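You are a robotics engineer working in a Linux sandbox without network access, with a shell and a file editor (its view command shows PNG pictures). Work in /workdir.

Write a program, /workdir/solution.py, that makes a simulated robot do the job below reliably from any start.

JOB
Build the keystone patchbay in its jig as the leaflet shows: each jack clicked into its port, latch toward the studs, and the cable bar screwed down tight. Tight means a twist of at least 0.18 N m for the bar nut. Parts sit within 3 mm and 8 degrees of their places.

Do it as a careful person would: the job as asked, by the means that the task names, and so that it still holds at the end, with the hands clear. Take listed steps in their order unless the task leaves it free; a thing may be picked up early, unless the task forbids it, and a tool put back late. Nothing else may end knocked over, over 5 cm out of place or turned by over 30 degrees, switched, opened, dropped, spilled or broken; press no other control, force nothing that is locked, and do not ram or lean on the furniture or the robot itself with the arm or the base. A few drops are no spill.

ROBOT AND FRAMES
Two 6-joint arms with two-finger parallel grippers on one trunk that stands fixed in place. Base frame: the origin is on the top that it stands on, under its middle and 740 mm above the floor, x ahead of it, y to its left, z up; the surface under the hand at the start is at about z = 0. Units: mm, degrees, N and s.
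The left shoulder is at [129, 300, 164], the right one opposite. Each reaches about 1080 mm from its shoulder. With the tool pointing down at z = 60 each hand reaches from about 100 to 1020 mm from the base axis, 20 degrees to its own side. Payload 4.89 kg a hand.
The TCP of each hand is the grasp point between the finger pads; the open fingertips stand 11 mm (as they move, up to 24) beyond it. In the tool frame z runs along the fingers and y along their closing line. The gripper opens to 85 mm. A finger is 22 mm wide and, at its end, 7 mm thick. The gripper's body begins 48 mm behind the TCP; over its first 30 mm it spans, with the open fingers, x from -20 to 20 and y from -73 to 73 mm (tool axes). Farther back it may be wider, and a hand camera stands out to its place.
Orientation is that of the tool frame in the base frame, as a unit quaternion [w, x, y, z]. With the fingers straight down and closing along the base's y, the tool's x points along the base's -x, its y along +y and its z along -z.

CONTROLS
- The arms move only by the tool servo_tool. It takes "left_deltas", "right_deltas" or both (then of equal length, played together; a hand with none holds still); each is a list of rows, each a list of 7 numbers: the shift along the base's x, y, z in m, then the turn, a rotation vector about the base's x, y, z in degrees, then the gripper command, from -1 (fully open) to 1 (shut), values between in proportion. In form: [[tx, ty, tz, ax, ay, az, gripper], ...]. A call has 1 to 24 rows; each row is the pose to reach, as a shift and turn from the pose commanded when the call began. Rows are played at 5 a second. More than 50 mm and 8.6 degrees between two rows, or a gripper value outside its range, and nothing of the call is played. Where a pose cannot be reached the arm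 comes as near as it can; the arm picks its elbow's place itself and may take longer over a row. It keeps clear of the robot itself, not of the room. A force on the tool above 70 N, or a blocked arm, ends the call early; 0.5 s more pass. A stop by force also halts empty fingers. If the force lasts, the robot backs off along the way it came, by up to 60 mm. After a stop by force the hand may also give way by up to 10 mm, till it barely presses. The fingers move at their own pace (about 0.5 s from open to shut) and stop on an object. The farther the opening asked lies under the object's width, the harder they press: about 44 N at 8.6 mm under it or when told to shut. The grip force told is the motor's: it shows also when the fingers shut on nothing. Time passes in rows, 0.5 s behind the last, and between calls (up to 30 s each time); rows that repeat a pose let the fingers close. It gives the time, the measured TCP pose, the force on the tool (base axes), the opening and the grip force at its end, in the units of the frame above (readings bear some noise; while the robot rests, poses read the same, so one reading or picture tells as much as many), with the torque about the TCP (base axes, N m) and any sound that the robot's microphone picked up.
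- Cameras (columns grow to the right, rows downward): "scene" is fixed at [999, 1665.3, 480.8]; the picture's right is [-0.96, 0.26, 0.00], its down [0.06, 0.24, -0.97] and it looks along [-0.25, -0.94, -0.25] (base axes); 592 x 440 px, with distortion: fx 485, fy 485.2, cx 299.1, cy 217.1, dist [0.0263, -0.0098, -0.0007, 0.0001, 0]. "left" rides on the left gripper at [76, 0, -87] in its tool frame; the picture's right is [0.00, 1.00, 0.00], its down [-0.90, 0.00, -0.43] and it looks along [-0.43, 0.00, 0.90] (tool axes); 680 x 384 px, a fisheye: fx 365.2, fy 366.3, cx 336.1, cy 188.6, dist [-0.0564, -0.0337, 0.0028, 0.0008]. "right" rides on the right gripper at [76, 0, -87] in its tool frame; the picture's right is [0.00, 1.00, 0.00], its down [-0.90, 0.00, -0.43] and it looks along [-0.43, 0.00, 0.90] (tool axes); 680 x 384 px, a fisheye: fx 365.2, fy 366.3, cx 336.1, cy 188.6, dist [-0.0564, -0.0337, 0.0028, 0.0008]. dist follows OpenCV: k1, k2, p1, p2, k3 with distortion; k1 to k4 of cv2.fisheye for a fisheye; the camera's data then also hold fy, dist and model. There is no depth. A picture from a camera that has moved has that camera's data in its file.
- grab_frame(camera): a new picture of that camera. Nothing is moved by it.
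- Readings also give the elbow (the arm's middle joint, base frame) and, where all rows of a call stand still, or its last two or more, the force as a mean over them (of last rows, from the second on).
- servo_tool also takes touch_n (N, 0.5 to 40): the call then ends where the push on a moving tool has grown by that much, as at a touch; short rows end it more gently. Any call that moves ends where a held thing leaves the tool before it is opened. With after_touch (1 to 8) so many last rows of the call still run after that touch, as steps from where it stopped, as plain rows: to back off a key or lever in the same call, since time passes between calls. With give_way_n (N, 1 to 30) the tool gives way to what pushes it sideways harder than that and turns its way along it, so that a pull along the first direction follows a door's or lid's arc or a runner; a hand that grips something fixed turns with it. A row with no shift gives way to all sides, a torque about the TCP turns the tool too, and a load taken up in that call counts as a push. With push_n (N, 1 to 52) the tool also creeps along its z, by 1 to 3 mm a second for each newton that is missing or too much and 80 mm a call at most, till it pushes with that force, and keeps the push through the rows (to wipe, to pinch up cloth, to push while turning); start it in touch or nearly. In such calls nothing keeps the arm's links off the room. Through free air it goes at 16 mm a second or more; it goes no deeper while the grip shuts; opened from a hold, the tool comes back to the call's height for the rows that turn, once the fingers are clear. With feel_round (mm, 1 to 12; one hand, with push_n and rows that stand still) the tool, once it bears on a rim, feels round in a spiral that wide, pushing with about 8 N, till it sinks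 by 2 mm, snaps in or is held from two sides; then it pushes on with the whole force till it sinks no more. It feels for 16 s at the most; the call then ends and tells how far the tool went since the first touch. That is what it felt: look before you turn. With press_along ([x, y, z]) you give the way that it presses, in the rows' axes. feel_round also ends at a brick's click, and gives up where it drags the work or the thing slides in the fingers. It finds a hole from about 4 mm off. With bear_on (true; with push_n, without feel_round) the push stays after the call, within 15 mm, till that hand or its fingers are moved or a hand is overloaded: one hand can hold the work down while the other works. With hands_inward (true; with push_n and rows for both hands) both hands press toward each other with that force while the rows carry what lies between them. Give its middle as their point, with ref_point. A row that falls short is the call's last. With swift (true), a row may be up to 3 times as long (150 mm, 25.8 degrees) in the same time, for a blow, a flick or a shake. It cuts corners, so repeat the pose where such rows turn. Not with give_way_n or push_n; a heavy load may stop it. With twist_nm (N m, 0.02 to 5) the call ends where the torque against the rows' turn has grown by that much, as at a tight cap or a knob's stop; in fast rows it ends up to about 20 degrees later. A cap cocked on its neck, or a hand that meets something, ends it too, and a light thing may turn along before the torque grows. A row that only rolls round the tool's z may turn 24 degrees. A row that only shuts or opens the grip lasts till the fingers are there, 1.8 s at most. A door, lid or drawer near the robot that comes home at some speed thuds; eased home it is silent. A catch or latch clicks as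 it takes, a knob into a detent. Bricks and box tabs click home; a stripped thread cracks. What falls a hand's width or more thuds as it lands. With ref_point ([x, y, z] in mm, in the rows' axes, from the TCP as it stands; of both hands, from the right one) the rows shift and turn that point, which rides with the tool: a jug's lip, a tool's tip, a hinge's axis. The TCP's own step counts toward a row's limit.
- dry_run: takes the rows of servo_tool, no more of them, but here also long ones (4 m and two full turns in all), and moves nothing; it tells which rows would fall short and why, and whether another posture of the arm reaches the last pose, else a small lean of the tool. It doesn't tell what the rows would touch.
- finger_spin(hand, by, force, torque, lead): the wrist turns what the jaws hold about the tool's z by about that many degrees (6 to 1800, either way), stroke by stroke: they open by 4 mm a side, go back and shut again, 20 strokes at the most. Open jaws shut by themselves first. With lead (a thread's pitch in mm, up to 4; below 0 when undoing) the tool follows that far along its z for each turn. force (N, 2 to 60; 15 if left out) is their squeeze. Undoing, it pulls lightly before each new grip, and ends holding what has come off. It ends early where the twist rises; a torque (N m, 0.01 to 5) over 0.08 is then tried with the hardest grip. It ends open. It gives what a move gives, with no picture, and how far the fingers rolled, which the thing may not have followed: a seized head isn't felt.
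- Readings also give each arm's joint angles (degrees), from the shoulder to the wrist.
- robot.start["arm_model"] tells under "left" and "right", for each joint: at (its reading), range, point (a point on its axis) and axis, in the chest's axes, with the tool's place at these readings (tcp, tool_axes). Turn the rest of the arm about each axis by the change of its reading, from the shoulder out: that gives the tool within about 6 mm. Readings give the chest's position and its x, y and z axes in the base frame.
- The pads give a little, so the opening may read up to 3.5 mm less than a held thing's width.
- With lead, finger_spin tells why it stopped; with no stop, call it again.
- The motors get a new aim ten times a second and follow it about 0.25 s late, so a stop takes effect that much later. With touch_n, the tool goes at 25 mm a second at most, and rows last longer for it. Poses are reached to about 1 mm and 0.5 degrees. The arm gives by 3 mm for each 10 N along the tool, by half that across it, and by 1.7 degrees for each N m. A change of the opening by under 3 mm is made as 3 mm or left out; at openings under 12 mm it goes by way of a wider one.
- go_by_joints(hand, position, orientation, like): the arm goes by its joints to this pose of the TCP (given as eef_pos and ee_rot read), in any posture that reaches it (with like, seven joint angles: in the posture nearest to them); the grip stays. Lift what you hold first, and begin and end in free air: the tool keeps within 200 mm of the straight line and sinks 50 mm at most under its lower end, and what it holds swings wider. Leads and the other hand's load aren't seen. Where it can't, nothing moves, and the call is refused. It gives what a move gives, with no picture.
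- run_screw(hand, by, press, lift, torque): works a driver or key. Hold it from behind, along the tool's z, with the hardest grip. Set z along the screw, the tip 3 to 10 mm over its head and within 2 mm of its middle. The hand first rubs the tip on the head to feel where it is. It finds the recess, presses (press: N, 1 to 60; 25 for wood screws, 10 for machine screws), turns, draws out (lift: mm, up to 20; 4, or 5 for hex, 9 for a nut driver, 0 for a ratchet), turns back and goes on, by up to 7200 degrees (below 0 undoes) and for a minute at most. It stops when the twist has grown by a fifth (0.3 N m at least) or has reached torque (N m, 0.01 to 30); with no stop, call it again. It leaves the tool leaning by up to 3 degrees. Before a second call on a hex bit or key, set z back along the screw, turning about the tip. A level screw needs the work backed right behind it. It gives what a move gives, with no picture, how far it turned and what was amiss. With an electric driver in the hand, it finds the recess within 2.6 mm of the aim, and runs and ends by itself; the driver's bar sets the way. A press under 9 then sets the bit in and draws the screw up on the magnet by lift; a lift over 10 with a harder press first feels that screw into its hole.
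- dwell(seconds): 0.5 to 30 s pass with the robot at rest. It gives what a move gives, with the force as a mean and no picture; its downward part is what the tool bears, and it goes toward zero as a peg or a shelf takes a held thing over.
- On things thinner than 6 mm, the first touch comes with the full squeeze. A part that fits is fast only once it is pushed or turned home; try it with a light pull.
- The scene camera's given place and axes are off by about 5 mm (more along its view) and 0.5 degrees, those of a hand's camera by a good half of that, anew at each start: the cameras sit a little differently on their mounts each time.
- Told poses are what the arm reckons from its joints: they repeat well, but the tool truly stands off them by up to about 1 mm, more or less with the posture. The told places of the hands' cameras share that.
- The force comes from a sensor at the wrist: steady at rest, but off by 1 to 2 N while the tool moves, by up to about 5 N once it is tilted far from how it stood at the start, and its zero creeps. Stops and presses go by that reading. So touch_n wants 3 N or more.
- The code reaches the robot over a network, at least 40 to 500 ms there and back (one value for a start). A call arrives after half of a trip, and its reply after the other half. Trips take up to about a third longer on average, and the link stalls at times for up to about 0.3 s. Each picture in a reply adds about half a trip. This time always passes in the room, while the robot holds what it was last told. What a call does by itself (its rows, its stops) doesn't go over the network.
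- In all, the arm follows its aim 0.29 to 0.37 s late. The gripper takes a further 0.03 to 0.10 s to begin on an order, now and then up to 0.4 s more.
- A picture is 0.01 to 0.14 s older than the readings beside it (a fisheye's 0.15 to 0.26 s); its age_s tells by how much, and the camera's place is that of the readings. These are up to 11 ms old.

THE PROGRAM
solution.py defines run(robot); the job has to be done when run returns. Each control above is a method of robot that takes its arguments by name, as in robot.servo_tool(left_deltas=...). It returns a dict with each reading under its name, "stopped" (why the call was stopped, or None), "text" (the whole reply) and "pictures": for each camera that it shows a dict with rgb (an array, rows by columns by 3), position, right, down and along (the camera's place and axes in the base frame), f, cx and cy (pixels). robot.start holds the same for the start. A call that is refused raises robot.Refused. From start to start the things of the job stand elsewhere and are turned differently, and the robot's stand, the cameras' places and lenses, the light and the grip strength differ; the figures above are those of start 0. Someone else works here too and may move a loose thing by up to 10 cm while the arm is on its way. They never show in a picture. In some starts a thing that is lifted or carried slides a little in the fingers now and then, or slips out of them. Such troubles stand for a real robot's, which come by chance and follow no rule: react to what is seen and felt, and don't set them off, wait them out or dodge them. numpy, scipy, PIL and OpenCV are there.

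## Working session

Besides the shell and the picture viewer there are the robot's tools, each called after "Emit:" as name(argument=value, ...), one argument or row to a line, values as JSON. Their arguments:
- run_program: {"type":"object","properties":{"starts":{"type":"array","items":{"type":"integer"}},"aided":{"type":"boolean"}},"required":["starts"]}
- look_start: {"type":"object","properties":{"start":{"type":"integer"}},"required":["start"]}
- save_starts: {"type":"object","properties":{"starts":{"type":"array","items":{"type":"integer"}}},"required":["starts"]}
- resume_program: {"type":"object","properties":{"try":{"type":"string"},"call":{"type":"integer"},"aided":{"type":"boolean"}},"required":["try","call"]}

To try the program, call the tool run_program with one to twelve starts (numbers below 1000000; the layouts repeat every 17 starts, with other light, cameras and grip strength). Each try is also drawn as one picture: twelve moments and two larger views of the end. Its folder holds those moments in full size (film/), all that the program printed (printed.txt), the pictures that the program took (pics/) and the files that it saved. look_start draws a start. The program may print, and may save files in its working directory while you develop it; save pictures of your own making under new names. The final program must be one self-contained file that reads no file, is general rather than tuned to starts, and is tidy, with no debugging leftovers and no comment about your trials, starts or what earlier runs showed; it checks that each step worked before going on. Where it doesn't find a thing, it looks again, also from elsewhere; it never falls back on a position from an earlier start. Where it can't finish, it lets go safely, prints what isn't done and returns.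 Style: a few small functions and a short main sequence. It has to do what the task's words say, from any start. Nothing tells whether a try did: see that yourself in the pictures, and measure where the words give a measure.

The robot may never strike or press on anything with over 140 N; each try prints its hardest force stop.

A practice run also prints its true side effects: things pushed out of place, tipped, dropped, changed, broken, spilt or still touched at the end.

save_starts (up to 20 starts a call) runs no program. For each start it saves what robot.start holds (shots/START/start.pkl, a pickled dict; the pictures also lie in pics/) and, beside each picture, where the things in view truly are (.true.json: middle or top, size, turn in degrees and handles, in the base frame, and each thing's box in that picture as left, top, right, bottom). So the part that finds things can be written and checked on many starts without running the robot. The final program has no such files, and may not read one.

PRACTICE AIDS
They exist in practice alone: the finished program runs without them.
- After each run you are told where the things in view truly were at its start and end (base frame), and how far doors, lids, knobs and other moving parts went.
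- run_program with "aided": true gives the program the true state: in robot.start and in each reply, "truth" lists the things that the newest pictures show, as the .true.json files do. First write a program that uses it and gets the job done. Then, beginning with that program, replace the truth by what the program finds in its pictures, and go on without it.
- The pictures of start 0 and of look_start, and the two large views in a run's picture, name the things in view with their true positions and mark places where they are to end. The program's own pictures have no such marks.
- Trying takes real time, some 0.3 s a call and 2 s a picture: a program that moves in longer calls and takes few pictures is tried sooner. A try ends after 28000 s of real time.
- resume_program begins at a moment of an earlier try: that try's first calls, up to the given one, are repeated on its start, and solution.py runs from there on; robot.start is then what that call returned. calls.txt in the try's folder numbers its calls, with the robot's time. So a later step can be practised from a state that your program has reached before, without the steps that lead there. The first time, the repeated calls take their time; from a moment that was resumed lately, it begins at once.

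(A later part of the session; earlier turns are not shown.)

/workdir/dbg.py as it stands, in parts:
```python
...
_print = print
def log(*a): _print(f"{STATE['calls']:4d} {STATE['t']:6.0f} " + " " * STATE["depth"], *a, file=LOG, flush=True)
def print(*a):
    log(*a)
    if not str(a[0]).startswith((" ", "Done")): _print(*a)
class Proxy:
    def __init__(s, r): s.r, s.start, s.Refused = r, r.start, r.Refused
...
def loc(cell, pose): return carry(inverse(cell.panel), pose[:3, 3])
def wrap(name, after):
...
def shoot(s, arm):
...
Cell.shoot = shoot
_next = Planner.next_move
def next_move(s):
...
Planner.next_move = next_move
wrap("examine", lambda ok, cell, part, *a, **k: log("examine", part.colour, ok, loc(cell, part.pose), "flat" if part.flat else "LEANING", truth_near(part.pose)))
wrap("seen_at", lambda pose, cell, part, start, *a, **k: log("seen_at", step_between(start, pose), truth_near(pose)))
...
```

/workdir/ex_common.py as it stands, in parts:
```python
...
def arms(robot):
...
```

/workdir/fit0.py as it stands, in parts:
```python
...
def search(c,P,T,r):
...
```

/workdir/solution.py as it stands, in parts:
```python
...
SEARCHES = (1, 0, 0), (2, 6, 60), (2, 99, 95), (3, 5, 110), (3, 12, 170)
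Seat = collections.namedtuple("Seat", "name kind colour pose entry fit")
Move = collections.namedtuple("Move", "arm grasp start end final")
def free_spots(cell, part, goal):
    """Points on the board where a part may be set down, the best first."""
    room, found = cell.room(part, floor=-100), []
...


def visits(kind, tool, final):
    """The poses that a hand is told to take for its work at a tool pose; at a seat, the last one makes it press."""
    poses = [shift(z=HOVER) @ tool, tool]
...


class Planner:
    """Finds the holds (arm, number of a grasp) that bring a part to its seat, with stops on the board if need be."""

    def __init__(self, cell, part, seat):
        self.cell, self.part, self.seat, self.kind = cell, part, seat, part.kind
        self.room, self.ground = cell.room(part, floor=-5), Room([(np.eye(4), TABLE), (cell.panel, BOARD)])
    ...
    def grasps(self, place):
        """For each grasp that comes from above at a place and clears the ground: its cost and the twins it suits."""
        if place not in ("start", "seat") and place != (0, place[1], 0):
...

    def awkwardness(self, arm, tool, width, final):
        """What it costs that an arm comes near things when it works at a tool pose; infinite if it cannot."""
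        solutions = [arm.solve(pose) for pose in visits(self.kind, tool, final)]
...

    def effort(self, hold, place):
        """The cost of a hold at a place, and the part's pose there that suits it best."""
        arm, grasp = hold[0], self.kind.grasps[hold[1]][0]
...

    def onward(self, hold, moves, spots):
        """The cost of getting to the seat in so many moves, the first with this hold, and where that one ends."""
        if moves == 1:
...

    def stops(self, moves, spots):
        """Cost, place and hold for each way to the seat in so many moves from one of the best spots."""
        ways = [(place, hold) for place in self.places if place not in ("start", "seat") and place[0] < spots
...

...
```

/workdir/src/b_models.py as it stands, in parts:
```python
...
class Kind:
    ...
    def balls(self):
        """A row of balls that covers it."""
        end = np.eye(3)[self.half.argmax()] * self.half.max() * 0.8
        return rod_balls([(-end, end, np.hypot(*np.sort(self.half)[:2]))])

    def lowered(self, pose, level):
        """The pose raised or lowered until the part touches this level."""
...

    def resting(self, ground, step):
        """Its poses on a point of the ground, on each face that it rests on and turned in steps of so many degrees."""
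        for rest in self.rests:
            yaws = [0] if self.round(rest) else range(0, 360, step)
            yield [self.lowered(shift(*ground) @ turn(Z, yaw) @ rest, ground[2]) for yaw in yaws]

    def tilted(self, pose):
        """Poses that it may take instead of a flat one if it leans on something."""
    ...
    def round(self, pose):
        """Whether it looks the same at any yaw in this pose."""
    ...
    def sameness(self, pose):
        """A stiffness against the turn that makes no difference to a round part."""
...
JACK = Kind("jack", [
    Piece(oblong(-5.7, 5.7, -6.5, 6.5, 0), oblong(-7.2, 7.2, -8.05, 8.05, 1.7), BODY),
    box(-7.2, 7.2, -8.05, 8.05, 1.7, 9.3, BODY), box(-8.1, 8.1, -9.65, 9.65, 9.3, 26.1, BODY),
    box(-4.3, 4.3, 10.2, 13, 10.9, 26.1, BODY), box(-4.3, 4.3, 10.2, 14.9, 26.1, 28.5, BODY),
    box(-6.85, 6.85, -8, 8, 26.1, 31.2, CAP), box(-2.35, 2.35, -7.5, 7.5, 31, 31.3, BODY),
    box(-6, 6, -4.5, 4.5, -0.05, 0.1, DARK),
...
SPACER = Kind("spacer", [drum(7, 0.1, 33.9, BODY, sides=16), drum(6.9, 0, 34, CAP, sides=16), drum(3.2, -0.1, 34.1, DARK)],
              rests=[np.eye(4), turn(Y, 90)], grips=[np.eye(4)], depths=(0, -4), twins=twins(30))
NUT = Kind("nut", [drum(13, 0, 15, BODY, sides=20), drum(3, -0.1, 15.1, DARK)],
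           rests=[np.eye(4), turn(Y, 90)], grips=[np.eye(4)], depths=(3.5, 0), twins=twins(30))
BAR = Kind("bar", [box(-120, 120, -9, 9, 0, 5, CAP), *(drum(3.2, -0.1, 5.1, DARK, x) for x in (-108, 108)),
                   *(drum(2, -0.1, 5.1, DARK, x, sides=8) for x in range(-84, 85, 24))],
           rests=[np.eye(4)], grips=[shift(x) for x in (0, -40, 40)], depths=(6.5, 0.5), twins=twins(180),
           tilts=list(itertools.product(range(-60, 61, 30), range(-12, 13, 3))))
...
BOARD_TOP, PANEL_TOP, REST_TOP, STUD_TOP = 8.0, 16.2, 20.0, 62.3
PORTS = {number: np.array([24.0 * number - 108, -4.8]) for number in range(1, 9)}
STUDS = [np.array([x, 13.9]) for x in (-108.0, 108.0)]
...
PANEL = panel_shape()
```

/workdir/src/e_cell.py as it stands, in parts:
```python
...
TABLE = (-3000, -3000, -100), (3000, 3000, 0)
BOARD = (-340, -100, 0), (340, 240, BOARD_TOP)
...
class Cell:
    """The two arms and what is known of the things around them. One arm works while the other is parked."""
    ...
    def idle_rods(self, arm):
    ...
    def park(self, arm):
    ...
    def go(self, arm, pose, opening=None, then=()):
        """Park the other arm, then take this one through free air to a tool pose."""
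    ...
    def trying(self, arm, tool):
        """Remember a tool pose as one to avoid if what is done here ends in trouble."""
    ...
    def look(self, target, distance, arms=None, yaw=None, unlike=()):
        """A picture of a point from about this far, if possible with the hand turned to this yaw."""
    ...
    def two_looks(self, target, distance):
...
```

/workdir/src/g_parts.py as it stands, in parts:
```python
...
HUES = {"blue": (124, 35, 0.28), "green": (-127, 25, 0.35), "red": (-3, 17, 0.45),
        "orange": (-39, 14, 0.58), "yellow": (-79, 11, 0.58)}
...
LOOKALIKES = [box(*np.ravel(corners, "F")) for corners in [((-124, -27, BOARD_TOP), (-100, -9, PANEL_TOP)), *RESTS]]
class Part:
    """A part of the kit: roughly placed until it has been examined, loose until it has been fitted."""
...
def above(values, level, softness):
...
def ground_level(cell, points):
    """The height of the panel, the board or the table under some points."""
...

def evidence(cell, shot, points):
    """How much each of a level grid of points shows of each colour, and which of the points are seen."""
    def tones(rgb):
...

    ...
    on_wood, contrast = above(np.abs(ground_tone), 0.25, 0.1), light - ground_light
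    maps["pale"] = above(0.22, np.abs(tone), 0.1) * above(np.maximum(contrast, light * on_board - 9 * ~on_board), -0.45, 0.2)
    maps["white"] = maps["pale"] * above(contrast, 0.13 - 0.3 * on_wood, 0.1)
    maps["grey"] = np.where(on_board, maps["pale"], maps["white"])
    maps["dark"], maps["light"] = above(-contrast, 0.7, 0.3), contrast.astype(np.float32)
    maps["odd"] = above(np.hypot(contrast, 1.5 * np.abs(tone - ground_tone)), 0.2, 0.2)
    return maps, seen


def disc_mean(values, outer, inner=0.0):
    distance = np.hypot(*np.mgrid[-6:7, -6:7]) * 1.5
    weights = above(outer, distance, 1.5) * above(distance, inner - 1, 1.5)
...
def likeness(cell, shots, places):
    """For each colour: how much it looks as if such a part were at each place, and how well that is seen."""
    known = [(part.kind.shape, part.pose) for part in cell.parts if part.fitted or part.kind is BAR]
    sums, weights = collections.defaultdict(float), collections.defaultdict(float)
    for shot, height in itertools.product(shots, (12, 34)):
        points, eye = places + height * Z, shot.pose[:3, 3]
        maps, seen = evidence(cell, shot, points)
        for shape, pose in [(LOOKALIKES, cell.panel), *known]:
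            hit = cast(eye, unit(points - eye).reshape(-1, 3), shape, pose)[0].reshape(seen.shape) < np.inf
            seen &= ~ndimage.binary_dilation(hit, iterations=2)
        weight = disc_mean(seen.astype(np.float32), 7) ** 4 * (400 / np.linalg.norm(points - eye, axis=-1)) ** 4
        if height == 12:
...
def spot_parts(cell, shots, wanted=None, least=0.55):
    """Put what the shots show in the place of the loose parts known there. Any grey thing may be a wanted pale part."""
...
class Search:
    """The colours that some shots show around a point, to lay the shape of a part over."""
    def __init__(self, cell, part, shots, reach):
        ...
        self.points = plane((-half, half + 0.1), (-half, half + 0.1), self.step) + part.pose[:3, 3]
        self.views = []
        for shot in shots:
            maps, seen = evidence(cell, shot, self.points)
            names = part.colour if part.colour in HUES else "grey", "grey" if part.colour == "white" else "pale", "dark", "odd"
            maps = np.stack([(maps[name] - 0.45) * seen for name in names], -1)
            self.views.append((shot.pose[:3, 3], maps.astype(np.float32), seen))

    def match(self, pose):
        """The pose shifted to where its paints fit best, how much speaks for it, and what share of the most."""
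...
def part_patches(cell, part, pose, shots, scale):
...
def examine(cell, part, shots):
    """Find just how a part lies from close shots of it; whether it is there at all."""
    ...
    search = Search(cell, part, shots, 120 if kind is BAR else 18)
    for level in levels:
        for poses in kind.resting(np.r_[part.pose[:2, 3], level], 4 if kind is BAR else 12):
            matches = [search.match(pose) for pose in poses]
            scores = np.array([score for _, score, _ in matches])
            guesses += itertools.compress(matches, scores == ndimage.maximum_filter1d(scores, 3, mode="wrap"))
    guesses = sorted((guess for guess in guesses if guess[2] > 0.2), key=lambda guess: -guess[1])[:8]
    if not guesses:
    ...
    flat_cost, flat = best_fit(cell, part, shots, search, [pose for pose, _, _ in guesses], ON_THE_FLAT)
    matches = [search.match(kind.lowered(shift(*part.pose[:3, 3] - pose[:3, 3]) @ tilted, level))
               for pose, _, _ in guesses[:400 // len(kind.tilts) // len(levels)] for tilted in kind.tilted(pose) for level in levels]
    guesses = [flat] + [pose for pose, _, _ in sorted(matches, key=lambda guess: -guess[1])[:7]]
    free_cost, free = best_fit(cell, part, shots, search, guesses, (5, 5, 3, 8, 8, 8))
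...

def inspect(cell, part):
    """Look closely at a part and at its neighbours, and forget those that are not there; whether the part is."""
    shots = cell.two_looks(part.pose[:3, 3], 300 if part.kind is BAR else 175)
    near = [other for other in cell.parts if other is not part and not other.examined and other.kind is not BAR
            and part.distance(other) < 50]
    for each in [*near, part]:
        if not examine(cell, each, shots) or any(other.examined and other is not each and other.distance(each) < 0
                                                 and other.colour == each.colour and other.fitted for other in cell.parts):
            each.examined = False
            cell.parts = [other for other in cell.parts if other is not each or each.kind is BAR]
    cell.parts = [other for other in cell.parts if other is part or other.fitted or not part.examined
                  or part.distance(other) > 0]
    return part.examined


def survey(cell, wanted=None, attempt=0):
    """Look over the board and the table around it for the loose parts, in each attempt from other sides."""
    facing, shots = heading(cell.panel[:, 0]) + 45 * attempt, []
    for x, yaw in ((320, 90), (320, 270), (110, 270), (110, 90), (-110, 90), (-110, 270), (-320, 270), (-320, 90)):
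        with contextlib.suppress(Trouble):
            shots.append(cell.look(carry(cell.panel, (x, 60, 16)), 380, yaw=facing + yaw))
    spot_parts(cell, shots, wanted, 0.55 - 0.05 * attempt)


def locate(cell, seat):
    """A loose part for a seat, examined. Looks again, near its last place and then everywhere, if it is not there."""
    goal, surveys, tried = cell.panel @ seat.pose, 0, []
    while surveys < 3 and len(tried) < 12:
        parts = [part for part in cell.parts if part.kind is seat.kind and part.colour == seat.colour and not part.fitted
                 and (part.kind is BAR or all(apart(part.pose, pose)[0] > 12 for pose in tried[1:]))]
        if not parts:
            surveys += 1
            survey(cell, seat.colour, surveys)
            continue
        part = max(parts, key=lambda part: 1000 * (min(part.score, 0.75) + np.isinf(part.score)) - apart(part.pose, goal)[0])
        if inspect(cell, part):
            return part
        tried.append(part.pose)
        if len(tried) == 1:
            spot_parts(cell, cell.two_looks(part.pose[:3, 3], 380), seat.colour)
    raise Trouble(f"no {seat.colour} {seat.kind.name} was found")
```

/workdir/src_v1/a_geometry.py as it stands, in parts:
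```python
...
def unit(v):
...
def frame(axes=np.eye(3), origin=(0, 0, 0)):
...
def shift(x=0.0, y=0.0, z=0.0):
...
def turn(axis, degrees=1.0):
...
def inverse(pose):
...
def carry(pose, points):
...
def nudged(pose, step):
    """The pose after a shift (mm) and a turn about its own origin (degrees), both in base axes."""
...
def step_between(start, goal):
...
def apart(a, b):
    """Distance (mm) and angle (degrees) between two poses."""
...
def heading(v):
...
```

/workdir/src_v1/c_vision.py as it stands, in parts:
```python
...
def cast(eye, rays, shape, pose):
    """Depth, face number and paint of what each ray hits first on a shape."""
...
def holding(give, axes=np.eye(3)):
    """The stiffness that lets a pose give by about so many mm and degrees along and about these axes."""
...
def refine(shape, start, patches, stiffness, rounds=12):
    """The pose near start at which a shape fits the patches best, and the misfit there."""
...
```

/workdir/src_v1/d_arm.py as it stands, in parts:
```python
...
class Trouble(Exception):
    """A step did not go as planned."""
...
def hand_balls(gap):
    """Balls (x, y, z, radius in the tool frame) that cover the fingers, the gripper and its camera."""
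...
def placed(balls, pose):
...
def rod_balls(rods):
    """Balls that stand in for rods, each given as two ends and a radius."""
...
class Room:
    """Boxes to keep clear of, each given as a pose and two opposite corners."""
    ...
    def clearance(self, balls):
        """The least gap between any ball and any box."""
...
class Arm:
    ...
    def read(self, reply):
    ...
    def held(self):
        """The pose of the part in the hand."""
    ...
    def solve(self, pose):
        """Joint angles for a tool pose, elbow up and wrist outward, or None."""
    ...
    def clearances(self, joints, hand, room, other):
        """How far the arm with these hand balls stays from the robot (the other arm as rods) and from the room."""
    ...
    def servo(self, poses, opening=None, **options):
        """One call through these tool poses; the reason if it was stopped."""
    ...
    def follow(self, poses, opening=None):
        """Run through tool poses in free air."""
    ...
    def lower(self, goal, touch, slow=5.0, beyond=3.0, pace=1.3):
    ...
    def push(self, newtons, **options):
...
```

```bash
cd /workdir; python3 - <<'E'
p='src/g_parts.py'; s=open(p).read()
a=s.index('def inspect(cell, part):'); 
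s=s[:a]+'''def inspect(cell, part):
    """Look closely at a part and at its neighbours, and forget those that are not there; whether the part is."""
    near = [other for other in cell.parts if not other.examined and other is not part and part.distance(other) < 50]
    part.examined = False
    with contextlib.suppress(Trouble):
        shots = cell.two_looks(part.pose[:3, 3], 300 if part.kind is BAR else 175)
        for each in [other for other in near if other.kind is not BAR] + [part]:
            examine(cell, each, shots)
    for other in [*near, part]:
        if not (other.examined or other.kind is BAR):
            cell.parts.remove(other)
    if part.examined:
        cell.parts = [other for other in cell.parts if other is part or other.fitted or part.distance(other) > 0]
    return part.examined


def survey(cell, wanted=None, attempt=0):
    """Look over the board and the table around it for the loose parts, in each attempt from other sides."""
    facing, shots = heading(cell.panel[:, 0]) + 45 * attempt, []
    for x, yaw in ((320, 90), (320, 270), (110, 270), (110, 90), (-110, 90), (-110, 270), (-320, 270), (-320, 90)):
        with contextlib.suppress(Trouble):
            shots.append(cell.look(carry(cell.panel, (x, 60, 16)), 380, yaw=facing + yaw))
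    spot_parts(cell, shots, wanted, 0.55 - 0.05 * attempt)


def locate(cell, seat):
    """A loose part for a seat, examined. Looks again, near its last place and then everywhere, if it is not there."""
    def promise(part):
        return 1000 * (min(part.score, 0.75) + np.isinf(part.score)) - apart(part.pose, cell.panel @ seat.pose)[0]

    parts = []
    for attempt in range(4):
        if attempt == 1 and parts:
            spot_parts(cell, cell.two_looks(parts[0].pose[:3, 3], 380), seat.colour)
        elif attempt:
            survey(cell, seat.colour, attempt)
        parts = [part for part in cell.parts if (part.kind, part.colour, part.fitted) == (seat.kind, seat.colour, False)]
        parts.sort(key=promise, reverse=True)
        for part in parts[:5 if attempt else 1]:
            if part in cell.parts and inspect(cell, part):
                return part
    raise Trouble(f"no {seat.colour} {seat.kind.name} was found")
'''
s=s.replace('''def evidence(cell, shot, points):
    """How much each of a level grid of points shows of each colour, and which of the points are seen."""''','''def evidence(cell, shot, points, known):
    """How much each of a level grid of points shows of each colour, and which are seen beside some known parts."""''')
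s=s.replace('''    maps["pale"] = above(0.22, np.abs(tone), 0.1) * above(np.maximum(contrast, light * on_board - 9 * ~on_board), -0.45, 0.2)
''','''    maps["pale"] = above(0.22, np.abs(tone), 0.1) * above(np.where(on_board, light, contrast), -0.45, 0.2)
''')
s=s.replace('''0.2, 0.2)
    return maps, seen
''','''0.2, 0.2)
    for shape, pose in [(LOOKALIKES, cell.panel)] + [(part.kind.shape, part.pose) for part in known]:
        hit = cast(eye, unit(points - eye).reshape(-1, 3), shape, pose)[0].reshape(seen.shape) < np.inf
        seen &= ~ndimage.binary_dilation(hit, iterations=2)
    return maps, seen
''')
s=s.replace('''    known = [(part.kind.shape, part.pose) for part in cell.parts if part.fitted or part.kind is BAR]
''','')
s=s.replace('''        maps, seen = evidence(cell, shot, points)
        for shape, pose in [(LOOKALIKES, cell.panel), *known]:
            hit = cast(eye, unit(points - eye).reshape(-1, 3), shape, pose)[0].reshape(seen.shape) < np.inf
            seen &= ~ndimage.binary_dilation(hit, iterations=2)
''','''        maps, seen = evidence(cell, shot, points, [part for part in cell.parts if part.fitted or part.kind is BAR])
''')
s=s.replace('''        self.views = []
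        for shot in shots:
            maps, seen = evidence(cell, shot, self.points)
            names = part.colour if part.colour in HUES else "grey", "grey" if part.colour == "white" else "pale", "dark", "odd"
''','''        self.views = []
        names = part.colour if part.colour in HUES else "grey", "grey" if part.colour == "white" else "pale", "dark", "odd"
        alike = [other for other in cell.parts if other.fitted and part.kind is not BAR
                 and (other.colour == part.colour or part.kind is SPACER)]
        for shot in shots:
            maps, seen = evidence(cell, shot, self.points, alike)
''')
s=s.replace('''    matches = [search.match(kind.lowered(shift(*part.pose[:3, 3] - pose[:3, 3]) @ tilted, level))
               for pose, _, _ in guesses[:400 // len(kind.tilts) // len(levels)] for tilted in kind.tilted(pose) for level in levels]
''','''    matches = [search.match(kind.lowered(frame(tilted[:3, :3], part.pose[:3, 3]), level))
               for pose, _, _ in guesses[:2 if kind is BAR else 8] for tilted in kind.tilted(pose) for level in levels]
''')
open(p,'w').write(s)

p='src/b_models.py'; s=open(p).read()
s=s.replace('''        end = np.eye(3)[self.half.argmax()] * self.half.max() * 0.8
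        return rod_balls([(-end, end, np.hypot(*np.sort(self.half)[:2]))])''','''        radius = np.hypot(*np.sort(self.half)[:2])
        end = np.eye(3)[self.half.argmax()] * (self.half.max() - 0.4 * radius)
        return rod_balls([(-end, end, radius)])''')
s=s.replace('''    def resting(self, ground, step):
        """Its poses on a point of the ground, on each face that it rests on and turned in steps of so many degrees."""
        for rest in self.rests:
            yaws = [0] if self.round(rest) else range(0, 360, step)
            yield [self.lowered(shift(*ground) @ turn(Z, yaw) @ rest, ground[2]) for yaw in yaws]
''','''    def resting(self, rest, ground, step):
        """Its poses on a point of the ground, resting in one way and turned in steps of so many degrees."""
        yaws = [0] if self.round(rest) else range(0, 360, step)
        return [self.lowered(shift(*ground) @ turn(Z, yaw) @ rest, ground[2]) for yaw in yaws]
''')
open(p,'w').write(s)
p='src/g_parts.py'; s=open(p).read()
s=s.replace('''    for level in levels:
        for poses in kind.resting(np.r_[part.pose[:2, 3], level], 4 if kind is BAR else 12):
            matches = [search.match(pose) for pose in poses]
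            scores = np.array([score for _, score, _ in matches])
            guesses += itertools.compress(matches, scores == ndimage.maximum_filter1d(scores, 3, mode="wrap"))
''','''    for level, rest in itertools.product(levels, kind.rests):
        poses = kind.resting(rest, np.r_[part.pose[:2, 3], level], 4 if kind is BAR else 12)
        matches = [search.match(pose) for pose in poses]
        scores = np.array([score for _, score, _ in matches])
        guesses += itertools.compress(matches, scores == ndimage.maximum_filter1d(scores, 3, mode="wrap"))
''')
open(p,'w').write(s)
E
cat > src/h_plan.py <<'E'


# ---------------------------------------------------------------- choosing holds

HOVER, SLACK, STROKE, OVERTRAVEL = 60, 16, 60, 18
TIGHTEST, EASY = np.array([-10, 1.5]), np.array([18, 8])
STAGE_SPOTS = [(x, y) for y in (72, -66, 190) for x in range(-180, 181, 45)] + [(-172, 15), (172, 15)]
# Number of moves, number of spots tried, and the cost of a plan found before that makes this search needless.
SEARCHES = (1, 0, 0), (2, 6, 60), (2, 99, 95), (3, 5, 110), (3, 12, 170)
Seat = collections.namedtuple("Seat", "name kind colour pose entry fit")
Move = collections.namedtuple("Move", "part arm grasp opening start end final")


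def engaged(cell, seat, pose):
    """Whether a part at this pose has entered a seat. Pulling it out from there could lift the panel."""
    steps = np.array([step_between(cell.panel @ seat.pose @ twin, pose) for twin in seat.kind.twins])
    aside, height, angle = np.hypot(*steps[0, :2]), steps[0, 2], np.linalg.norm(steps[:, 3:], axis=1).min()
    return aside < 3.5 and -4 < height < seat.entry - 1 and angle < 18


def free_spots(cell, part, goal):
    """Points on the board where a part may be set down, the best first."""
    room, found = cell.room(part, floor=-100), []
    for x, y in STAGE_SPOTS:
        spot = carry(cell.panel, (x, y, BOARD_TOP))
        space = room.clearance(np.array([[*spot + 5 * Z, 0]]))
        if space > 30:
            way = np.linalg.norm(spot - goal[:3, 3]) + np.linalg.norm(spot - part.pose[:3, 3]) / 2
            found.append((way - 5 * min(space, 40), spot))
    return [spot for _, spot in sorted(found, key=lambda choice: choice[0])]


def visits(kind, tool, final):
    """The poses that a hand is told to take for its work at a tool pose; at a seat, the last one makes it press."""
    poses = [shift(z=HOVER) @ tool, tool]
    if final and kind is NUT:
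        poses += [tool @ turn(Z, -STROKE), tool @ turn(Z, STROKE)]
    return poses + [shift(z=-(OVERTRAVEL if kind is JACK else 6)) @ tool] * final


class Planner:
    """Finds the holds (arm, number of a grasp) that bring a part to its seat, with stops on the board if need be.

    For a cramped part it tries more grasps and a narrower opening, and looks for a way to set it down as it lies.
    """

    def __init__(self, cell, part, seat, cramped=False):
        self.cell, self.part, self.seat, self.kind = cell, part, seat, part.kind
        self.choices, self.slack = (self.kind.spare_grasps, 8) if cramped else (self.kind.grasps, SLACK)
        self.room, self.things = cell.room(part, floor=-5), cell.room(part, floor=-100)
        self.ground = Room([(np.eye(4), TABLE), (cell.panel, BOARD)])
        self.idle = {arm: cell.idle_rods(arm) for arm in cell.arms}
        self.places = {"start": part.pose, "seat": cell.panel @ seat.pose}
        rests = [frame(part.pose[:3, :3])] if cramped else self.kind.rests[:self.kind.safe_rests]
        for rank, spot in enumerate(free_spots(cell, part, self.places["seat"])):
            for number, rest in enumerate(rests):
                self.places |= {(rank, number, yaw): pose for yaw, pose in enumerate(self.kind.resting(rest, spot, 30))}
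        self.stages = [place for place in list(self.places)[2:]
                       if self.things.clearance(placed(self.kind.balls(), self.places[place])) > 3]
        for name in ("grasps", "effort", "onward", "stops"):
            setattr(self, name, functools.lru_cache(None)(getattr(self, name)))

    def grasps(self, place):
        """For each grasp that comes from above at a place and clears the ground: its cost and the twins it suits."""
        if place not in ("start", "seat") and place != (0, place[1], 0):
            return self.grasps((0, place[1], 0))
        found = collections.defaultdict(list)
        for twin, (number, (grasp, cost)) in itertools.product(self.kind.twins, enumerate(self.choices)):
            tool = self.places[place] @ twin @ grasp
            lean, skew = np.degrees([np.arccos(np.clip(-tool[2, 2], -1, 1)), np.arcsin(min(abs(tool[2, 1]), 1))])
            if lean > 62 or skew > 35 or place == "seat" and (lean > 1 or abs(grasp[1, 1]) < 0.9):
                continue
            if self.ground.clearance(placed(hand_balls(round(self.kind.width(grasp))), tool)) > TIGHTEST[1]:
                found[number].append((cost + lean / 15 + skew / 3, twin))
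        return found

    def awkwardness(self, arm, tool, width, final):
        """What it costs that an arm comes near things when it works at a tool pose; infinite if it cannot."""
        solutions = [arm.solve(pose) for pose in visits(self.kind, tool, final)]
        if any(joints is None for joints in solutions) or np.ptp(solutions, axis=0).max() > 150:
            return np.inf
        hand, margins = np.vstack([hand_balls(round(width)), hand_balls(round(width) + self.slack)]), EASY
        for joints in solutions:
            robot, room = arm.clearances(joints, hand, self.room, self.idle[arm])
            margins = np.minimum(margins, (robot, np.inf if final and joints is solutions[-1] else room))
            if (margins < TIGHTEST).any():
                return np.inf
        failures = sum(other is arm and max(apart(tool, pose)) < 10 for other, pose in self.cell.shunned)
        return np.inf if failures > 1 else (EASY - margins) @ (2, 1.5) + 70 * failures

    def effort(self, hold, place):
        """The cost of a hold at a place, and the part's pose there that suits it best."""
        arm, grasp = hold[0], self.choices[hold[1]][0]
        ways = [(cost, self.places[place] @ twin) for cost, twin in self.grasps(place).get(hold[1], [])]
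        ways = [(cost + self.awkwardness(arm, pose @ grasp, self.kind.width(grasp), place == "seat"), pose)
                for cost, pose in ways]
        return min(ways, key=lambda way: way[0], default=(np.inf, None))

    def onward(self, hold, moves, spots):
        """The cost of getting to the seat in so many moves, the first with this hold, and where that one ends."""
        if moves == 1:
            return self.effort(hold, "seat")[0], "seat"
        best = np.inf, None
        for cost, place, then in self.stops(moves - 1, spots):
            least = cost + 12 * (then[0] is not hold[0]) + min(
                (own for own, _ in self.grasps(place).get(hold[1], [])), default=np.inf)
            if least < best[0] - 2:
                total = cost + 12 * (then[0] is not hold[0]) + self.effort(hold, place)[0]
                best = (total, place) if total < best[0] else best
        return best

    def stops(self, moves, spots):
        """Cost, place and hold for each way to the seat in so many moves from one of the best spots."""
        ways = [(place, hold) for place in self.stages if place[0] < spots
                for hold in itertools.product(self.cell.arms, self.grasps(place))]
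        ways = [(self.onward(hold, moves, spots)[0] + self.effort(hold, place)[0] + place[0] / 2, place, hold)
                for place, hold in ways if self.onward(hold, moves, spots)[0] < np.inf]
        return sorted((way for way in ways if way[0] < np.inf), key=lambda way: way[0])

    def holds(self):
        """The holds that can be taken where the part lies, each after its cost, the best first."""
        holds = [(self.effort(hold, "start")[0] + 6 * self.cell.arms.index(hold[0]), hold)
                 for hold in itertools.product(self.cell.arms, self.grasps("start"))]
        return sorted((way for way in holds if way[0] < np.inf), key=lambda way: way[0])

    def move(self, hold, place):
        grasp, ends = self.choices[hold[1]][0], (self.effort(hold, end)[1] for end in ("start", place))
        return Move(self.part, hold[0], grasp, self.kind.width(grasp) + self.slack, *ends, place == "seat")

    def toward_seat(self):
        """The first move of the best way to the seat, or None."""
        inside, best = engaged(self.cell, self.seat, self.part.pose), (np.inf, None)
        for moves, spots, enough in SEARCHES[:1] if inside else SEARCHES[0 if self.part.flat else 1:]:
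            if best[0] < enough:
                break
            for cost, hold in self.holds():
                rest, place = self.onward(hold, moves, spots)
                if cost + rest + 20 * moves < best[0]:
                    best = cost + rest + 20 * moves, self.move(hold, place)
        return best[1]

    def into_the_open(self):
        """The best move to a free spot that is not where the part lies already, or None."""
        stages = [place for place in self.stages if apart(self.places[place], self.part.pose)[0] > 20][:70]
        ways = [(cost + self.effort(hold, place)[0] + place[0], hold, place)
                for cost, hold in self.holds()[:25] for place in stages]
        cost, hold, place = min(ways, key=lambda way: way[0], default=(np.inf, None, None))
        return self.move(hold, place) if cost < np.inf else None


def next_move(cell, part, seat):
    """A move toward the seat; failing that, one that takes the part, or one that is in its way, to a free spot."""
    move = Planner(cell, part, seat).toward_seat()
    seated = Part(part.kind, part.colour, cell.panel @ seat.pose)
    loose = [other for other in cell.parts if not other.fitted and other is not part and other.kind is not BAR]
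    cramped = [other for other in loose if seated.distance(other) < 35] + [part] * (not engaged(cell, seat, part.pose))
    for other in cramped + [other for other in loose if part.distance(other) < 45]:
        if move is None and other in cell.parts and (other is part or inspect(cell, other)):
            move = Planner(cell, other, seat, cramped=True).into_the_open()
    if move is None:
        raise Trouble(f"no hand can get hold of the {part}")
    return move
E
cat > src/i_skills.py <<'E'


# ---------------------------------------------------------------- handling

PANEL_PLAY = 1.5, 1.5, 1e-3, 1e-3, 1e-3, 0.3
IN_THE_FINGERS = 3, 3, 1e-3, 1e-3, 1e-3, 1
UP_AND_DOWN = 0.1, 0.1, 5, 1e-3, 1e-3, 1e-3
PITCH, MOST_STROKES, TIGHT = 1.0, 26, 0.35


def check_grip(arm):
    if abs(arm.gap + 1 - arm.part.kind.width(arm.grasp)) > 3.5:
        raise Trouble(f"the {arm.part} is not in the fingers as it should be")


def seen_at(cell, part, pose, shot, give, axes=np.eye(3)):
    """The pose near a given one at which a shot shows a part, as far as it may give along these axes."""
    for scale in (1, 2.4):
        patches = part_patches(cell, part, pose, [shot], scale)
        pose, _ = refine(part.kind.shape, pose, patches, holding(give, axes) + part.kind.sameness(pose))
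    return pose


def seen_panel(cell, shot, extra=()):
    """How the panel stands off its usual place, as seen from close by."""
    scene = [(part.kind.shape, part.pose) for part in cell.parts if part.fitted] + list(extra)
    panel, _ = refine(PANEL, cell.panel, panel_patches(cell, shot, 1.6, scene), holding(PANEL_PLAY))
    return panel @ inverse(cell.panel)


def approach(cell, move):
    """Bring the open hand over a part, make sure of the way onward, and take a last look at the part."""
    part, arm = move.part, move.arm
    hover, *then = visits(part.kind, move.start @ move.grasp, False)
    with cell.trying(arm, then[0]):
        cell.go(arm, hover, move.opening, then)
    hover, *then = visits(part.kind, move.end @ move.grasp, move.final)
    with cell.trying(arm, then[0]):
        cell.way(arm, arm.solve(hover), part.kind.width(move.grasp), then)
    part.pose = seen_at(cell, part, move.start, cell.shoot(arm), ON_THE_FLAT)
    distance, angle = apart(part.pose, move.start)
    if distance > 4 or angle > 8:
        cell.shunned.append((arm, move.start @ move.grasp))
        raise Trouble(f"the {part} is no longer where it was")


def take(cell, move):
    """Grip a part, and see how it sits in the fingers."""
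    part, arm, tool = move.part, move.arm, move.part.pose @ move.grasp
    with cell.trying(arm, tool):
        arm.move(shift(z=38) @ tool)
        if arm.lower(tool, touch=6, slow=6, beyond=0) > 2.5:
            raise Trouble(f"the fingers met something on their way to the {part}")
        arm.grip(0)
        arm.part, arm.grasp = part, move.grasp
        cell.parts.remove(part)
        check_grip(arm)
    pose = shift(z=part.pose[2, 3] - arm.held()[2, 3]) @ arm.held()
    if move.final:
        pose = seen_at(cell, part, pose, cell.shoot(arm), IN_THE_FINGERS, arm.pose[:3, :3])
    arm.grasp = inverse(pose) @ arm.pose


def let_go(cell, arm, slack=SLACK):
    """Open the fingers and draw the hand up. What it held is noted as the first thing to look for."""
    if arm.part:
        part, pose, arm.part = arm.part, arm.held(), None
        part.pose = pose if arm.gap > 5 else part.kind.lowered(pose, ground_level(cell, pose[:3, 3]))
        part.score, part.examined = np.inf, False
        cell.parts.append(part)
    arm.grip(min(max(arm.opening, arm.gap + slack - 2), 85))
    arm.rise(HOVER)


def carry_over(cell, arm, place):
    """Lift the part in the hand and take it to above a place."""
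    arm.rise(HOVER)
    check_grip(arm)
    cell.go(arm, shift(z=HOVER) @ place @ arm.grasp)
    check_grip(arm)


def set_down(cell, arm, place, slack=SLACK):
    carry_over(cell, arm, place)
    with cell.trying(arm, place @ arm.grasp):
        arm.move(shift(z=22) @ place @ arm.grasp)
        arm.lower(place @ arm.grasp, touch=4, beyond=5)
    let_go(cell, arm, slack)


def line_up(cell, arm, seat, place):
    """Carry the part over its seat and line it up by a picture from there; the pose that it is to have."""
    if engaged(cell, seat, arm.held()):
        return shift(z=place[2, 3] - arm.held()[2, 3]) @ arm.held()
    carry_over(cell, arm, place)
    shot = cell.shoot(arm)
    slide = apart(arm.held(), seen_at(cell, arm.part, arm.held(), shot, IN_THE_FINGERS, arm.pose[:3, :3]))
    if slide[0] > 1.3 or slide[1] > 3:
        raise Trouble(f"the {arm.part} has slid in the fingers")
    place = seen_panel(cell, shot, [(seat.kind.shape, arm.held())]) @ place
    for rise in (10, 4):
        arm.move(shift(z=seat.entry + rise) @ place @ arm.grasp, pace=20)
    return place


def click_in(cell, arm, seat, place):
    """Push a jack into its port until it snaps, harder each time, and feel for the port if it stays on the rim."""
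    tool = place @ arm.grasp
    if arm.pose[2, 3] - tool[2, 3] > seat.entry:
        arm.lower(shift(z=seat.entry) @ tool, touch=5, beyond=5)
    for newtons in (22, 38):
        tool[:2, 3] = arm.pose[:2, 3]
        arm.lower(shift(z=-OVERTRAVEL) @ tool, touch=newtons, slow=30, beyond=0, pace=2)
        if "snap" in arm.reply["text"] or arm.pose[2, 3] - tool[2, 3] > 3 and arm.push(newtons + 12, feel_round=3):
            return
        if not engaged(cell, seat, arm.held()):
            raise Trouble("the jack did not find its port")
    if not arm.push(50) and arm.pose[2, 3] - tool[2, 3] > 1.5:
        raise Trouble("the jack did not snap in")


def slide_on(cell, arm, seat, place):
    """Lower a part over its studs, and feel for them if it lands on their tips."""
    tool = place @ arm.grasp
    for _ in range(3):
        if arm.pose[2, 3] - tool[2, 3] > seat.entry - 4:
            arm.lower(shift(z=seat.entry) @ tool, touch=7, beyond=7)
        if arm.pose[2, 3] - tool[2, 3] < seat.entry - 4 and arm.lower(tool, touch=10) < 2.5:
            return
        arm.push(10, feel_round=3)
        tool[:2, 3] = arm.pose[:2, 3]
    raise Trouble(f"the {arm.part} did not go down over the stud")


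def screw_down(cell, arm, seat, place):
    """Start a nut on its stud, run it down stroke by stroke and tighten it."""
    def rolled(roll, lift=0.0):
        return nudged(place, np.array([0, 0, height + lift, 0, 0, -roll])) @ arm.grasp

    height, rolls = arm.held()[2, 3] - place[2, 3], np.linspace(-STROKE, STROKE, 7)
    width, started = NUT.width(arm.grasp), engaged(cell, seat, arm.held())
    if not started:
        arm.follow([rolled(roll) for roll in np.linspace(0, -STROKE, 10)])
        height += arm.lower(rolled(-STROKE, -6), touch=4) - 7.5
    for stroke in range(MOST_STROKES):
        if stroke or started:
            arm.servo([arm.aim] * 2 + [rolled(roll) for roll in rolls[5 if stroke else 2::-1]], width + 10)
            arm.servo([arm.aim] * 2, width - 5)
            check_grip(arm)
        if arm.servo([rolled(roll, -(roll + STROKE) / 360 * PITCH) for roll in rolls[1:]], twist_nm=0.2):
            break
        height -= 2 * STROKE / 360 * PITCH
    check_grip(arm)
    for _ in range(3):
        arm.read(cell.robot.finger_spin(hand=arm.name, by=180, force=20, torque=TIGHT, lead=PITCH))
        arm.aim, arm.opening = arm.pose, arm.gap
        if "rose to the torque" in arm.reply["text"]:
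            return
    raise Trouble("the nut did not come tight")


def check_seated(cell, arm, part, place):
    """Look from above whether a part has stayed all the way down in its seat."""
    shot, part.pose = cell.shoot(arm), place
    expected = seen_panel(cell, shot, [(part.kind.shape, place)]) @ place
    patches = part_patches(cell, part, expected, [shot], 2)
    seen, _ = min((refine(part.kind.shape, shift(z=height) @ expected, patches, holding(UP_AND_DOWN))
                   for height in (0, 3, 6)), key=lambda fit: fit[1])
    share = Search(cell, part, [shot], 2).match(seen)[2]
    print("   seated", step_between(expected, seen), round(share, 2))
    if seen[2, 3] - expected[2, 3] > 3.5 or share < 0.15:
        raise Trouble(f"the {part} is not seen in its seat")
E
cat > src/j_job.py <<'E'


# ---------------------------------------------------------------- the job

def seats():
    """The leaflet's steps in their order. A seat's entry is how far above it the part first engages."""
    for colour, port in (("blue", 1), ("blue", 2), ("orange", 3), ("orange", 7), ("green", 4), ("green", 8),
                         ("red", 6), ("white", 5)):
        pose = shift(*PORTS[port], BOARD_TOP + 0.7) @ shift(*JACK.middle)
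        yield Seat(f"the {colour} jack in port {port}", JACK, colour, pose, 8.2, click_in)
    for number, stud in enumerate(STUDS, 1):
        yield Seat(f"the spacer on stud {number}", SPACER, "steel", shift(*stud, 34), STUD_TOP - 17, slide_on)
    yield Seat("the cable bar on the spacers", BAR, "white", shift(0, STUDS[0][1], 53.5), STUD_TOP - 51, slide_on)
    for number, stud in enumerate(STUDS, 1):
        yield Seat(f"the nut on stud {number}", NUT, "yellow", shift(*stud, 63.5), 8, screw_down)


def fit(cell, move, seat):
    """Fit the part in the hand to its seat. One that was found there has been seen in it already."""
    found_there = engaged(cell, seat, move.start)
    seat.fit(cell, move.arm, seat, line_up(cell, move.arm, seat, move.end))
    let_go(cell, move.arm)
    if not found_there:
        check_seated(cell, move.arm, move.part, move.end)
    move.part.pose, move.part.fitted, move.part.examined = move.end, True, True


def recover(cell, move, seat):
    """After a trouble: put back what the hand has lifted, unless that has entered its seat, and get the hand clear."""
    arm = move.arm
    with contextlib.suppress(Trouble):
        if arm.part and arm.gap > 5 and apart(arm.held(), move.start)[0] > 10 and not engaged(cell, seat, arm.held()):
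            return set_down(cell, arm, move.start, move.opening - arm.gap)
    with contextlib.suppress(Trouble):
        if arm.part or arm.pose[2, 3] < 90:
            let_go(cell, arm, move.opening - move.part.kind.width(move.grasp))


def advance(cell, seat):
    """Make one move toward filling a seat; whether it is then filled."""
    move = next_move(cell, locate(cell, seat), seat)
    try:
        approach(cell, move)
        take(cell, move)
        if move.final:
            fit(cell, move, seat)
        else:
            set_down(cell, move.arm, move.end)
    except Trouble:
        recover(cell, move, seat)
        raise
    return move.final


def install(cell, seat):
    """Fill a seat, with new tries after troubles; whether that worked."""
    troubles = 0
    for _ in range(30):
        try:
            if advance(cell, seat):
                return True
        except Trouble as trouble:
            print(f"Trouble with {seat.name}: {trouble}.")
            troubles += 1
            if troubles > 9:
                break
    return False


def build(cell, to_do):
    while to_do and install(cell, to_do[0]):
        print(f"Done: {to_do.pop(0).name}.")
    cell.park(cell.arms[0])


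def run(robot):
    cell, to_do = Cell(robot), list(seats())
    try:
        get_bearings(cell)
        cell.parts.append(Part(BAR, "white", cell.panel @ shift(0, 130, REST_TOP + BAR.half[2])))
        survey(cell)
        build(cell, to_do)
    except Trouble as trouble:
        print(f"Trouble: {trouble}.")
    if to_do:
        print("Not done: " + ", ".join(seat.name for seat in to_do) + ".")
E
python3 - <<'E'
p='/workdir/dbg.py'; s=open(p).read()
a=s.index('_next = Planner.next_move'); b=s.index('wrap("examine"')
s=s[:a]+'''def _moved(m, cell, *a):
    lean = lambda P: round(np.degrees(np.arccos(min(1, -(P @ m.grasp)[2, 2]))))
    log("MOVE", m.part.colour, m.arm.name, loc(cell, m.start), "->", "seat" if m.final else loc(cell, m.end), "lean", lean(m.start), lean(m.end), "width", round(m.part.kind.width(m.grasp), 1), "CRAMPED" * bool(m.opening - m.part.kind.width(m.grasp) < 10))
wrap("next_move", _moved)
wrap("seen_panel", lambda p, cell, *a: log("panel", step_between(cell.panel, p @ cell.panel)))
'''+s[b:]
s=s.replace('''    log(*a)
    if not str(a[0]).startswith((" ", "Done")): _print(*a)''','''    log(*a)
    if not str(a[0]).startswith((" ", "Done")): _print(" ".join(map(str, a))[:110])''')
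open(p,'w').write(s)
E
cat t_plan.py; OMP_NUM_THREADS=1 python3 t9.py; (OMP_NUM_THREADS=1 python3 t5.py 0 > t50.txt 2>&1 &  OMP_NUM_THREADS=1 python3 t5.py 1 > t51.txt 2>&1; wait); cat t50.txt t51.txt; python3 t5s.py
```

```text
from dev import *
import sys
R={**pickle.load(open('res0.pkl','rb')),**pickle.load(open('res1.pkl','rb'))}
for r in RUNS[int(sys.argv[1])::2]:
    cell,P,T,S=loadcal(r); out=[]; tt=[]
    if r==RUNS[0]: print('tool vs fk',np.abs([step_between(s.tool,s.arm.skeleton(dict(s.joints)[s.arm.name])[0]) for s in S.values()]).max(0))
    for (rr,i),v in R.items():
        if rr==r:
            p=Part(KINDS[v[0]],v[0],v[1],1); p.examined=True; p.flat=v[6]; cell.parts.append(p)
    b=Part(BAR,'white',cell.panel@shift(0,130,22.5)); b.examined=b.flat=True; cell.parts.append(b)
    for seat in seats():
        ps=[p for p in cell.parts if p.kind is seat.kind and p.colour==seat.colour and not p.fitted]
        if not ps: continue
        p=min(ps,key=lambda p:apart(p.pose,cell.panel@seat.pose)[0]); txt=''
        for k in range(5):
            t0=time.time()
            try: m=Planner(cell,p,seat).next_move()
            except Trouble as e: txt+='FAIL'; break
            tt.append(time.time()-t0); cell.arms.sort(key=lambda a:a is not m.arm)
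            lean=lambda P:round(np.degrees(np.arccos(min(1,-(P@m.grasp)[2,2]))))
            mg=min(m.arm.clearances(m.arm.solve(shift(z=dz)@P@m.grasp),hand_balls(40),cell.room(),cell.idle_rods(m.arm))[0] for P,dz in ((m.start,0),(m.end,-18*m.final)))
            txt+=m.arm.name[0].upper()+(f'({mg:.0f})' if mg<15 else '')+('' if m.final else f'{lean(m.start)}/{lean(m.end)}'); p.pose=m.end; p.flat=True
            if m.final: p.fitted=True; break
        out.append(txt)
    print(r[-2:],' '.join(out),'t',round(sum(tt)),round(max(tt)),flush=True)
steel True [59.83 38.67 15.12] True -0.0 0.6081374079528952 1.4
white True [-1.31 72.35 23.66] True 1.0 0.8101800947140169 3.1
white True [80.16 58.92 18.97] True 0.12 0.988433431734561 4.9
steel True [ 33.64 206.99  25.11] True 1.0 0.7954185511387859 1.0
white False [ 53. 198.  23.] False 1.0 -0.7914181245340272 1.5
bar True [  0.53 130.23  22.61] True 1.0 0.7974632690541781 19.0
19 3 yellow not there
27 0 blue not there
jack 110 flat 106 score [0. 0. 0.] time 4.0 gain [0. 0. 0. 0.] err sd [0.54 0.62 0.18] [1.34 1.76 1.9 ]
spacer 28 flat 28 score [0. 0. 0.] time 0.9 gain [0. 0. 0. 0.] err sd [0.58 0.56 0.  ] [1.63 1.57 0.1 ]
nut 25 flat 25 score [0. 0. 0.] time 1.3 gain [0. 0. 0. 0.] err sd [0.44 0.5  0.2 ] [1.26 1.59 1.4 ]
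17 0 yellow True 0.0 flat True tilt 0 0 e [-0.6 -0.6 -0.4] base 43 gain 0 0 [0. 0. 0. 0. 0. 0.]
17 1 green True 0.0 flat True tilt 90 90 e [-0.8  0.2 -0.9] base 44 gain 0 0 [0. 0. 0. 0. 0. 0.]
17 2 green True 0.0 flat True tilt 90 90 e [-0.1 -1.1 -1.9] base 44 gain 0 0 [0. 0. 0. 0. 0. 0.]
17 3 orange True 0.0 flat True tilt 90 90 e [-0.8 -0.4 -0.9] base 44 gain 0 0 [0. 0. 0. 0. 0. 0.]
17 4 yellow True 0.0 flat True tilt 0 0 e [ 0.3 -0.3 -0.4] base 44 gain 0 0 [0. 0. 0. 0. 0. 0.]
17 5 blue True 0.0 flat True tilt 90 90 e [-0.1  0.4 -0.9] base 44 gain 0 0 [0. 0. 0. 0. 0. 0.]
17 6 steel True 0.0 flat True tilt 0 0 e [-0.2  0.4  0.1] base 44 gain 0 0 [0. 0. 0. 0. 0. 0.]
17 7 blue True 0.0 flat True tilt 90 90 e [-0.5  0.6 -0.9] base 0 gain 0 0 [0. 0. 0. 0. 0. 0.]
17 8 steel True 0.0 flat True tilt 0 0 e [-0.5  0.1  0.1] base 43 gain 0 0 [0. 0. 0. 0. 0. 0.]
17 9 orange True 0.0 flat True tilt 90 90 e [-0.3 -0.5 -0.9] base 42 gain 0 0 [0. 0. 0. 0. 0. 0.]
17 10 red True 0.0 flat False tilt 111 109 e [-0.1 -0.3 -0.1] base 43 gain 0 0 [0. 0. 0. 0. 0. 0.]
17 11 white True 0.0 flat True tilt 90 90 e [ 0.5 -0.2 -0.9] base 42 gain 0 0 [0. 0. 0. 0. 0. 0.]
21 0 blue True 0.0 flat True tilt 90 90 e [ 0.4  0.3 -0.9] base 44 gain 0 0 [0. 0. 0. 0. 0. 0.]
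21 1 orange True 0.0 flat True tilt 90 90 e [ 0.2 -0.5 -0.9] base 43 gain 0 0 [0. 0. 0. 0. 0. 0.]
21 2 green True 0.0 flat True tilt 90 90 e [ 0.   0.2 -0.9] base 59 gain 0 0 [0. 0. 0. 0. 0. 0.]
21 3 yellow True 0.0 flat True tilt 0 0 e [ 0.3 -0.2 -0.4] base 43 gain 0 0 [0. 0. 0. 0. 0. 0.]
21 4 steel True 0.0 flat True tilt 0 0 e [0.4 0.1 0.1] base 43 gain 0 0 [0. 0. 0. 0. 0. 0.]
21 5 green True 0.0 flat True tilt 90 90 e [ 0.7 -0.2 -0.9] base 26 gain 0 0 [0. 0. 0. 0. 0. 0.]
21 6 yellow True 0.0 flat True tilt 0 0 e [ 0.2  0.2 -0.4] base 44 gain 0 0 [0. 0. 0. 0. 0. 0.]
21 7 orange True 0.0 flat True tilt 90 90 e [ 0.7  0.4 -0.9] base 43 gain 0 0 [0. 0. 0. 0. 0. 0.]
21 8 white True 0.0 flat True tilt 90 90 e [ 0.9  0.8 -0.9] base 44 gain 0 0 [0. 0. 0. 0. 0. 0.]
21 9 steel True 0.0 flat True tilt 0 0 e [-0.3  0.4  0.1] base 40 gain 0 0 [0. 0. 0. 0. 0. 0.]
21 10 blue True 0.0 flat True tilt 90 90 e [-0.3 -0.8 -0.9] base 44 gain 0 0 [0. 0. 0. 0. 0. 0.]
21 11 red True 0.0 flat False tilt 109 107 e [-0.9 -0.7  0.2] base 44 gain 0 0 [0. 0. 0. 0. 0. 0.]
18 0 orange True 0.0 flat True tilt 90 90 e [-0.6 -0.6 -0.9] base 43 gain 0 0 [0. 0. 0. 0. 0. 0.]
18 1 green True 0.0 flat True tilt 90 90 e [ 0.8 -1.3 -0.9] base 43 gain 0 0 [0. 0. 0. 0. 0. 0.]
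18 2 green True 0.0 flat True tilt 90 90 e [ 0.7 -1.4 -0.9] base 43 gain 0 0 [0. 0. 0. 0. 0. 0.]
18 3 yellow True 0.0 flat True tilt 0 0 e [-0.2 -0.8 -0.4] base 43 gain 0 0 [0. 0. 0. 0. 0. 0.]
18 4 yellow True 0.0 flat True tilt 0 0 e [-0.6 -0.8 -0.4] base 43 gain 0 0 [0. 0. 0. 0. 0. 0.]
18 5 steel True 0.0 flat True tilt 0 0 e [ 0.5 -0.2  0.1] base 43 gain 0 0 [0. 0. 0. 0. 0. 0.]
18 6 orange True 0.0 flat True tilt 90 90 e [-0.1  0.4 -0.9] base 0 gain 0 0 [0. 0. 0. 0. 0. 0.]
18 7 red True 0.0 flat True tilt 90 90 e [-0.   0.2 -0.9] base 42 gain 0 0 [0. 0. 0. 0. 0. 0.]
18 8 white True 0.0 flat True tilt 90 90 e [ 0.4 -0.1 -0.9] base 0 gain 0 0 [0. 0. 0. 0. 0. 0.]
18 9 blue True 0.0 flat True tilt 90 90 e [ 0.5 -0.2 -0.9] base 44 gain 0 0 [0. 0. 0. 0. 0. 0.]
18 10 steel True 0.0 flat True tilt 0 0 e [ 0.2 -0.3  0.1] base 44 gain 0 0 [0. 0. 0. 0. 0. 0.]
19 0 green True 0.0 flat False tilt 109 108 e [-0.1  1.  -0.4] base 36 gain 0 0 [0. 0. 0. 0. 0. 0.]
19 1 orange True 0.0 flat True tilt 90 90 e [ 0.5 -0.5 -0.9] base 44 gain 0 0 [0. 0. 0. 0. 0. 0.]
19 2 green True 0.0 flat True tilt 90 90 e [-0.5 -0.5 -0.9] base 44 gain 0 0 [0. 0. 0. 0. 0. 0.]
19 4 blue True 0.0 flat True tilt 90 90 e [-0.   0.4 -0.9] base 44 gain 0 0 [0. 0. 0. 0. 0. 0.]
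19 5 yellow True 0.0 flat True tilt 0 0 e [ 0.3 -0.2 -0.4] base 73 gain 0 0 [0. 0. 0. 0. 0. 0.]
19 6 red True 0.0 flat True tilt 90 90 e [ 0.1  0.4 -0.9] base 44 gain 0 0 [0. 0. 0. 0. 0. 0.]
19 7 white True 0.0 flat True tilt 90 90 e [ 0.9  1.2 -0.9] base 44 gain 0 0 [0. 0. 0. 0. 0. 0.]
19 8 steel True 0.0 flat True tilt 0 0 e [0.3 0.5 0.1] base 0 gain 0 0 [0. 0. 0. 0. 0. 0.]
19 9 blue True 0.0 flat True tilt 90 90 e [-0.7 -0.  -0.9] base 45 gain 0 0 [0. 0. 0. 0. 0. 0.]
19 10 steel True 0.0 flat True tilt 0 0 e [0.1 0.4 0.1] base 45 gain 0 0 [0. 0. 0. 0. 0. 0.]
19 11 orange True 0.0 flat True tilt 90 90 e [-0.2 -0.2 -0.9] base 45 gain 0 0 [0. 0. 0. 0. 0. 0.]
20 0 green True 0.0 flat True tilt 90 90 e [ 0.1 -0.7 -0.9] base 44 gain 0 0 [0. 0. 0. 0. 0. 0.]
20 1 blue True 0.0 flat True tilt 90 90 e [ 0.3 -0.1 -0.9] base 44 gain 0 0 [0. 0. 0. 0. 0. 0.]
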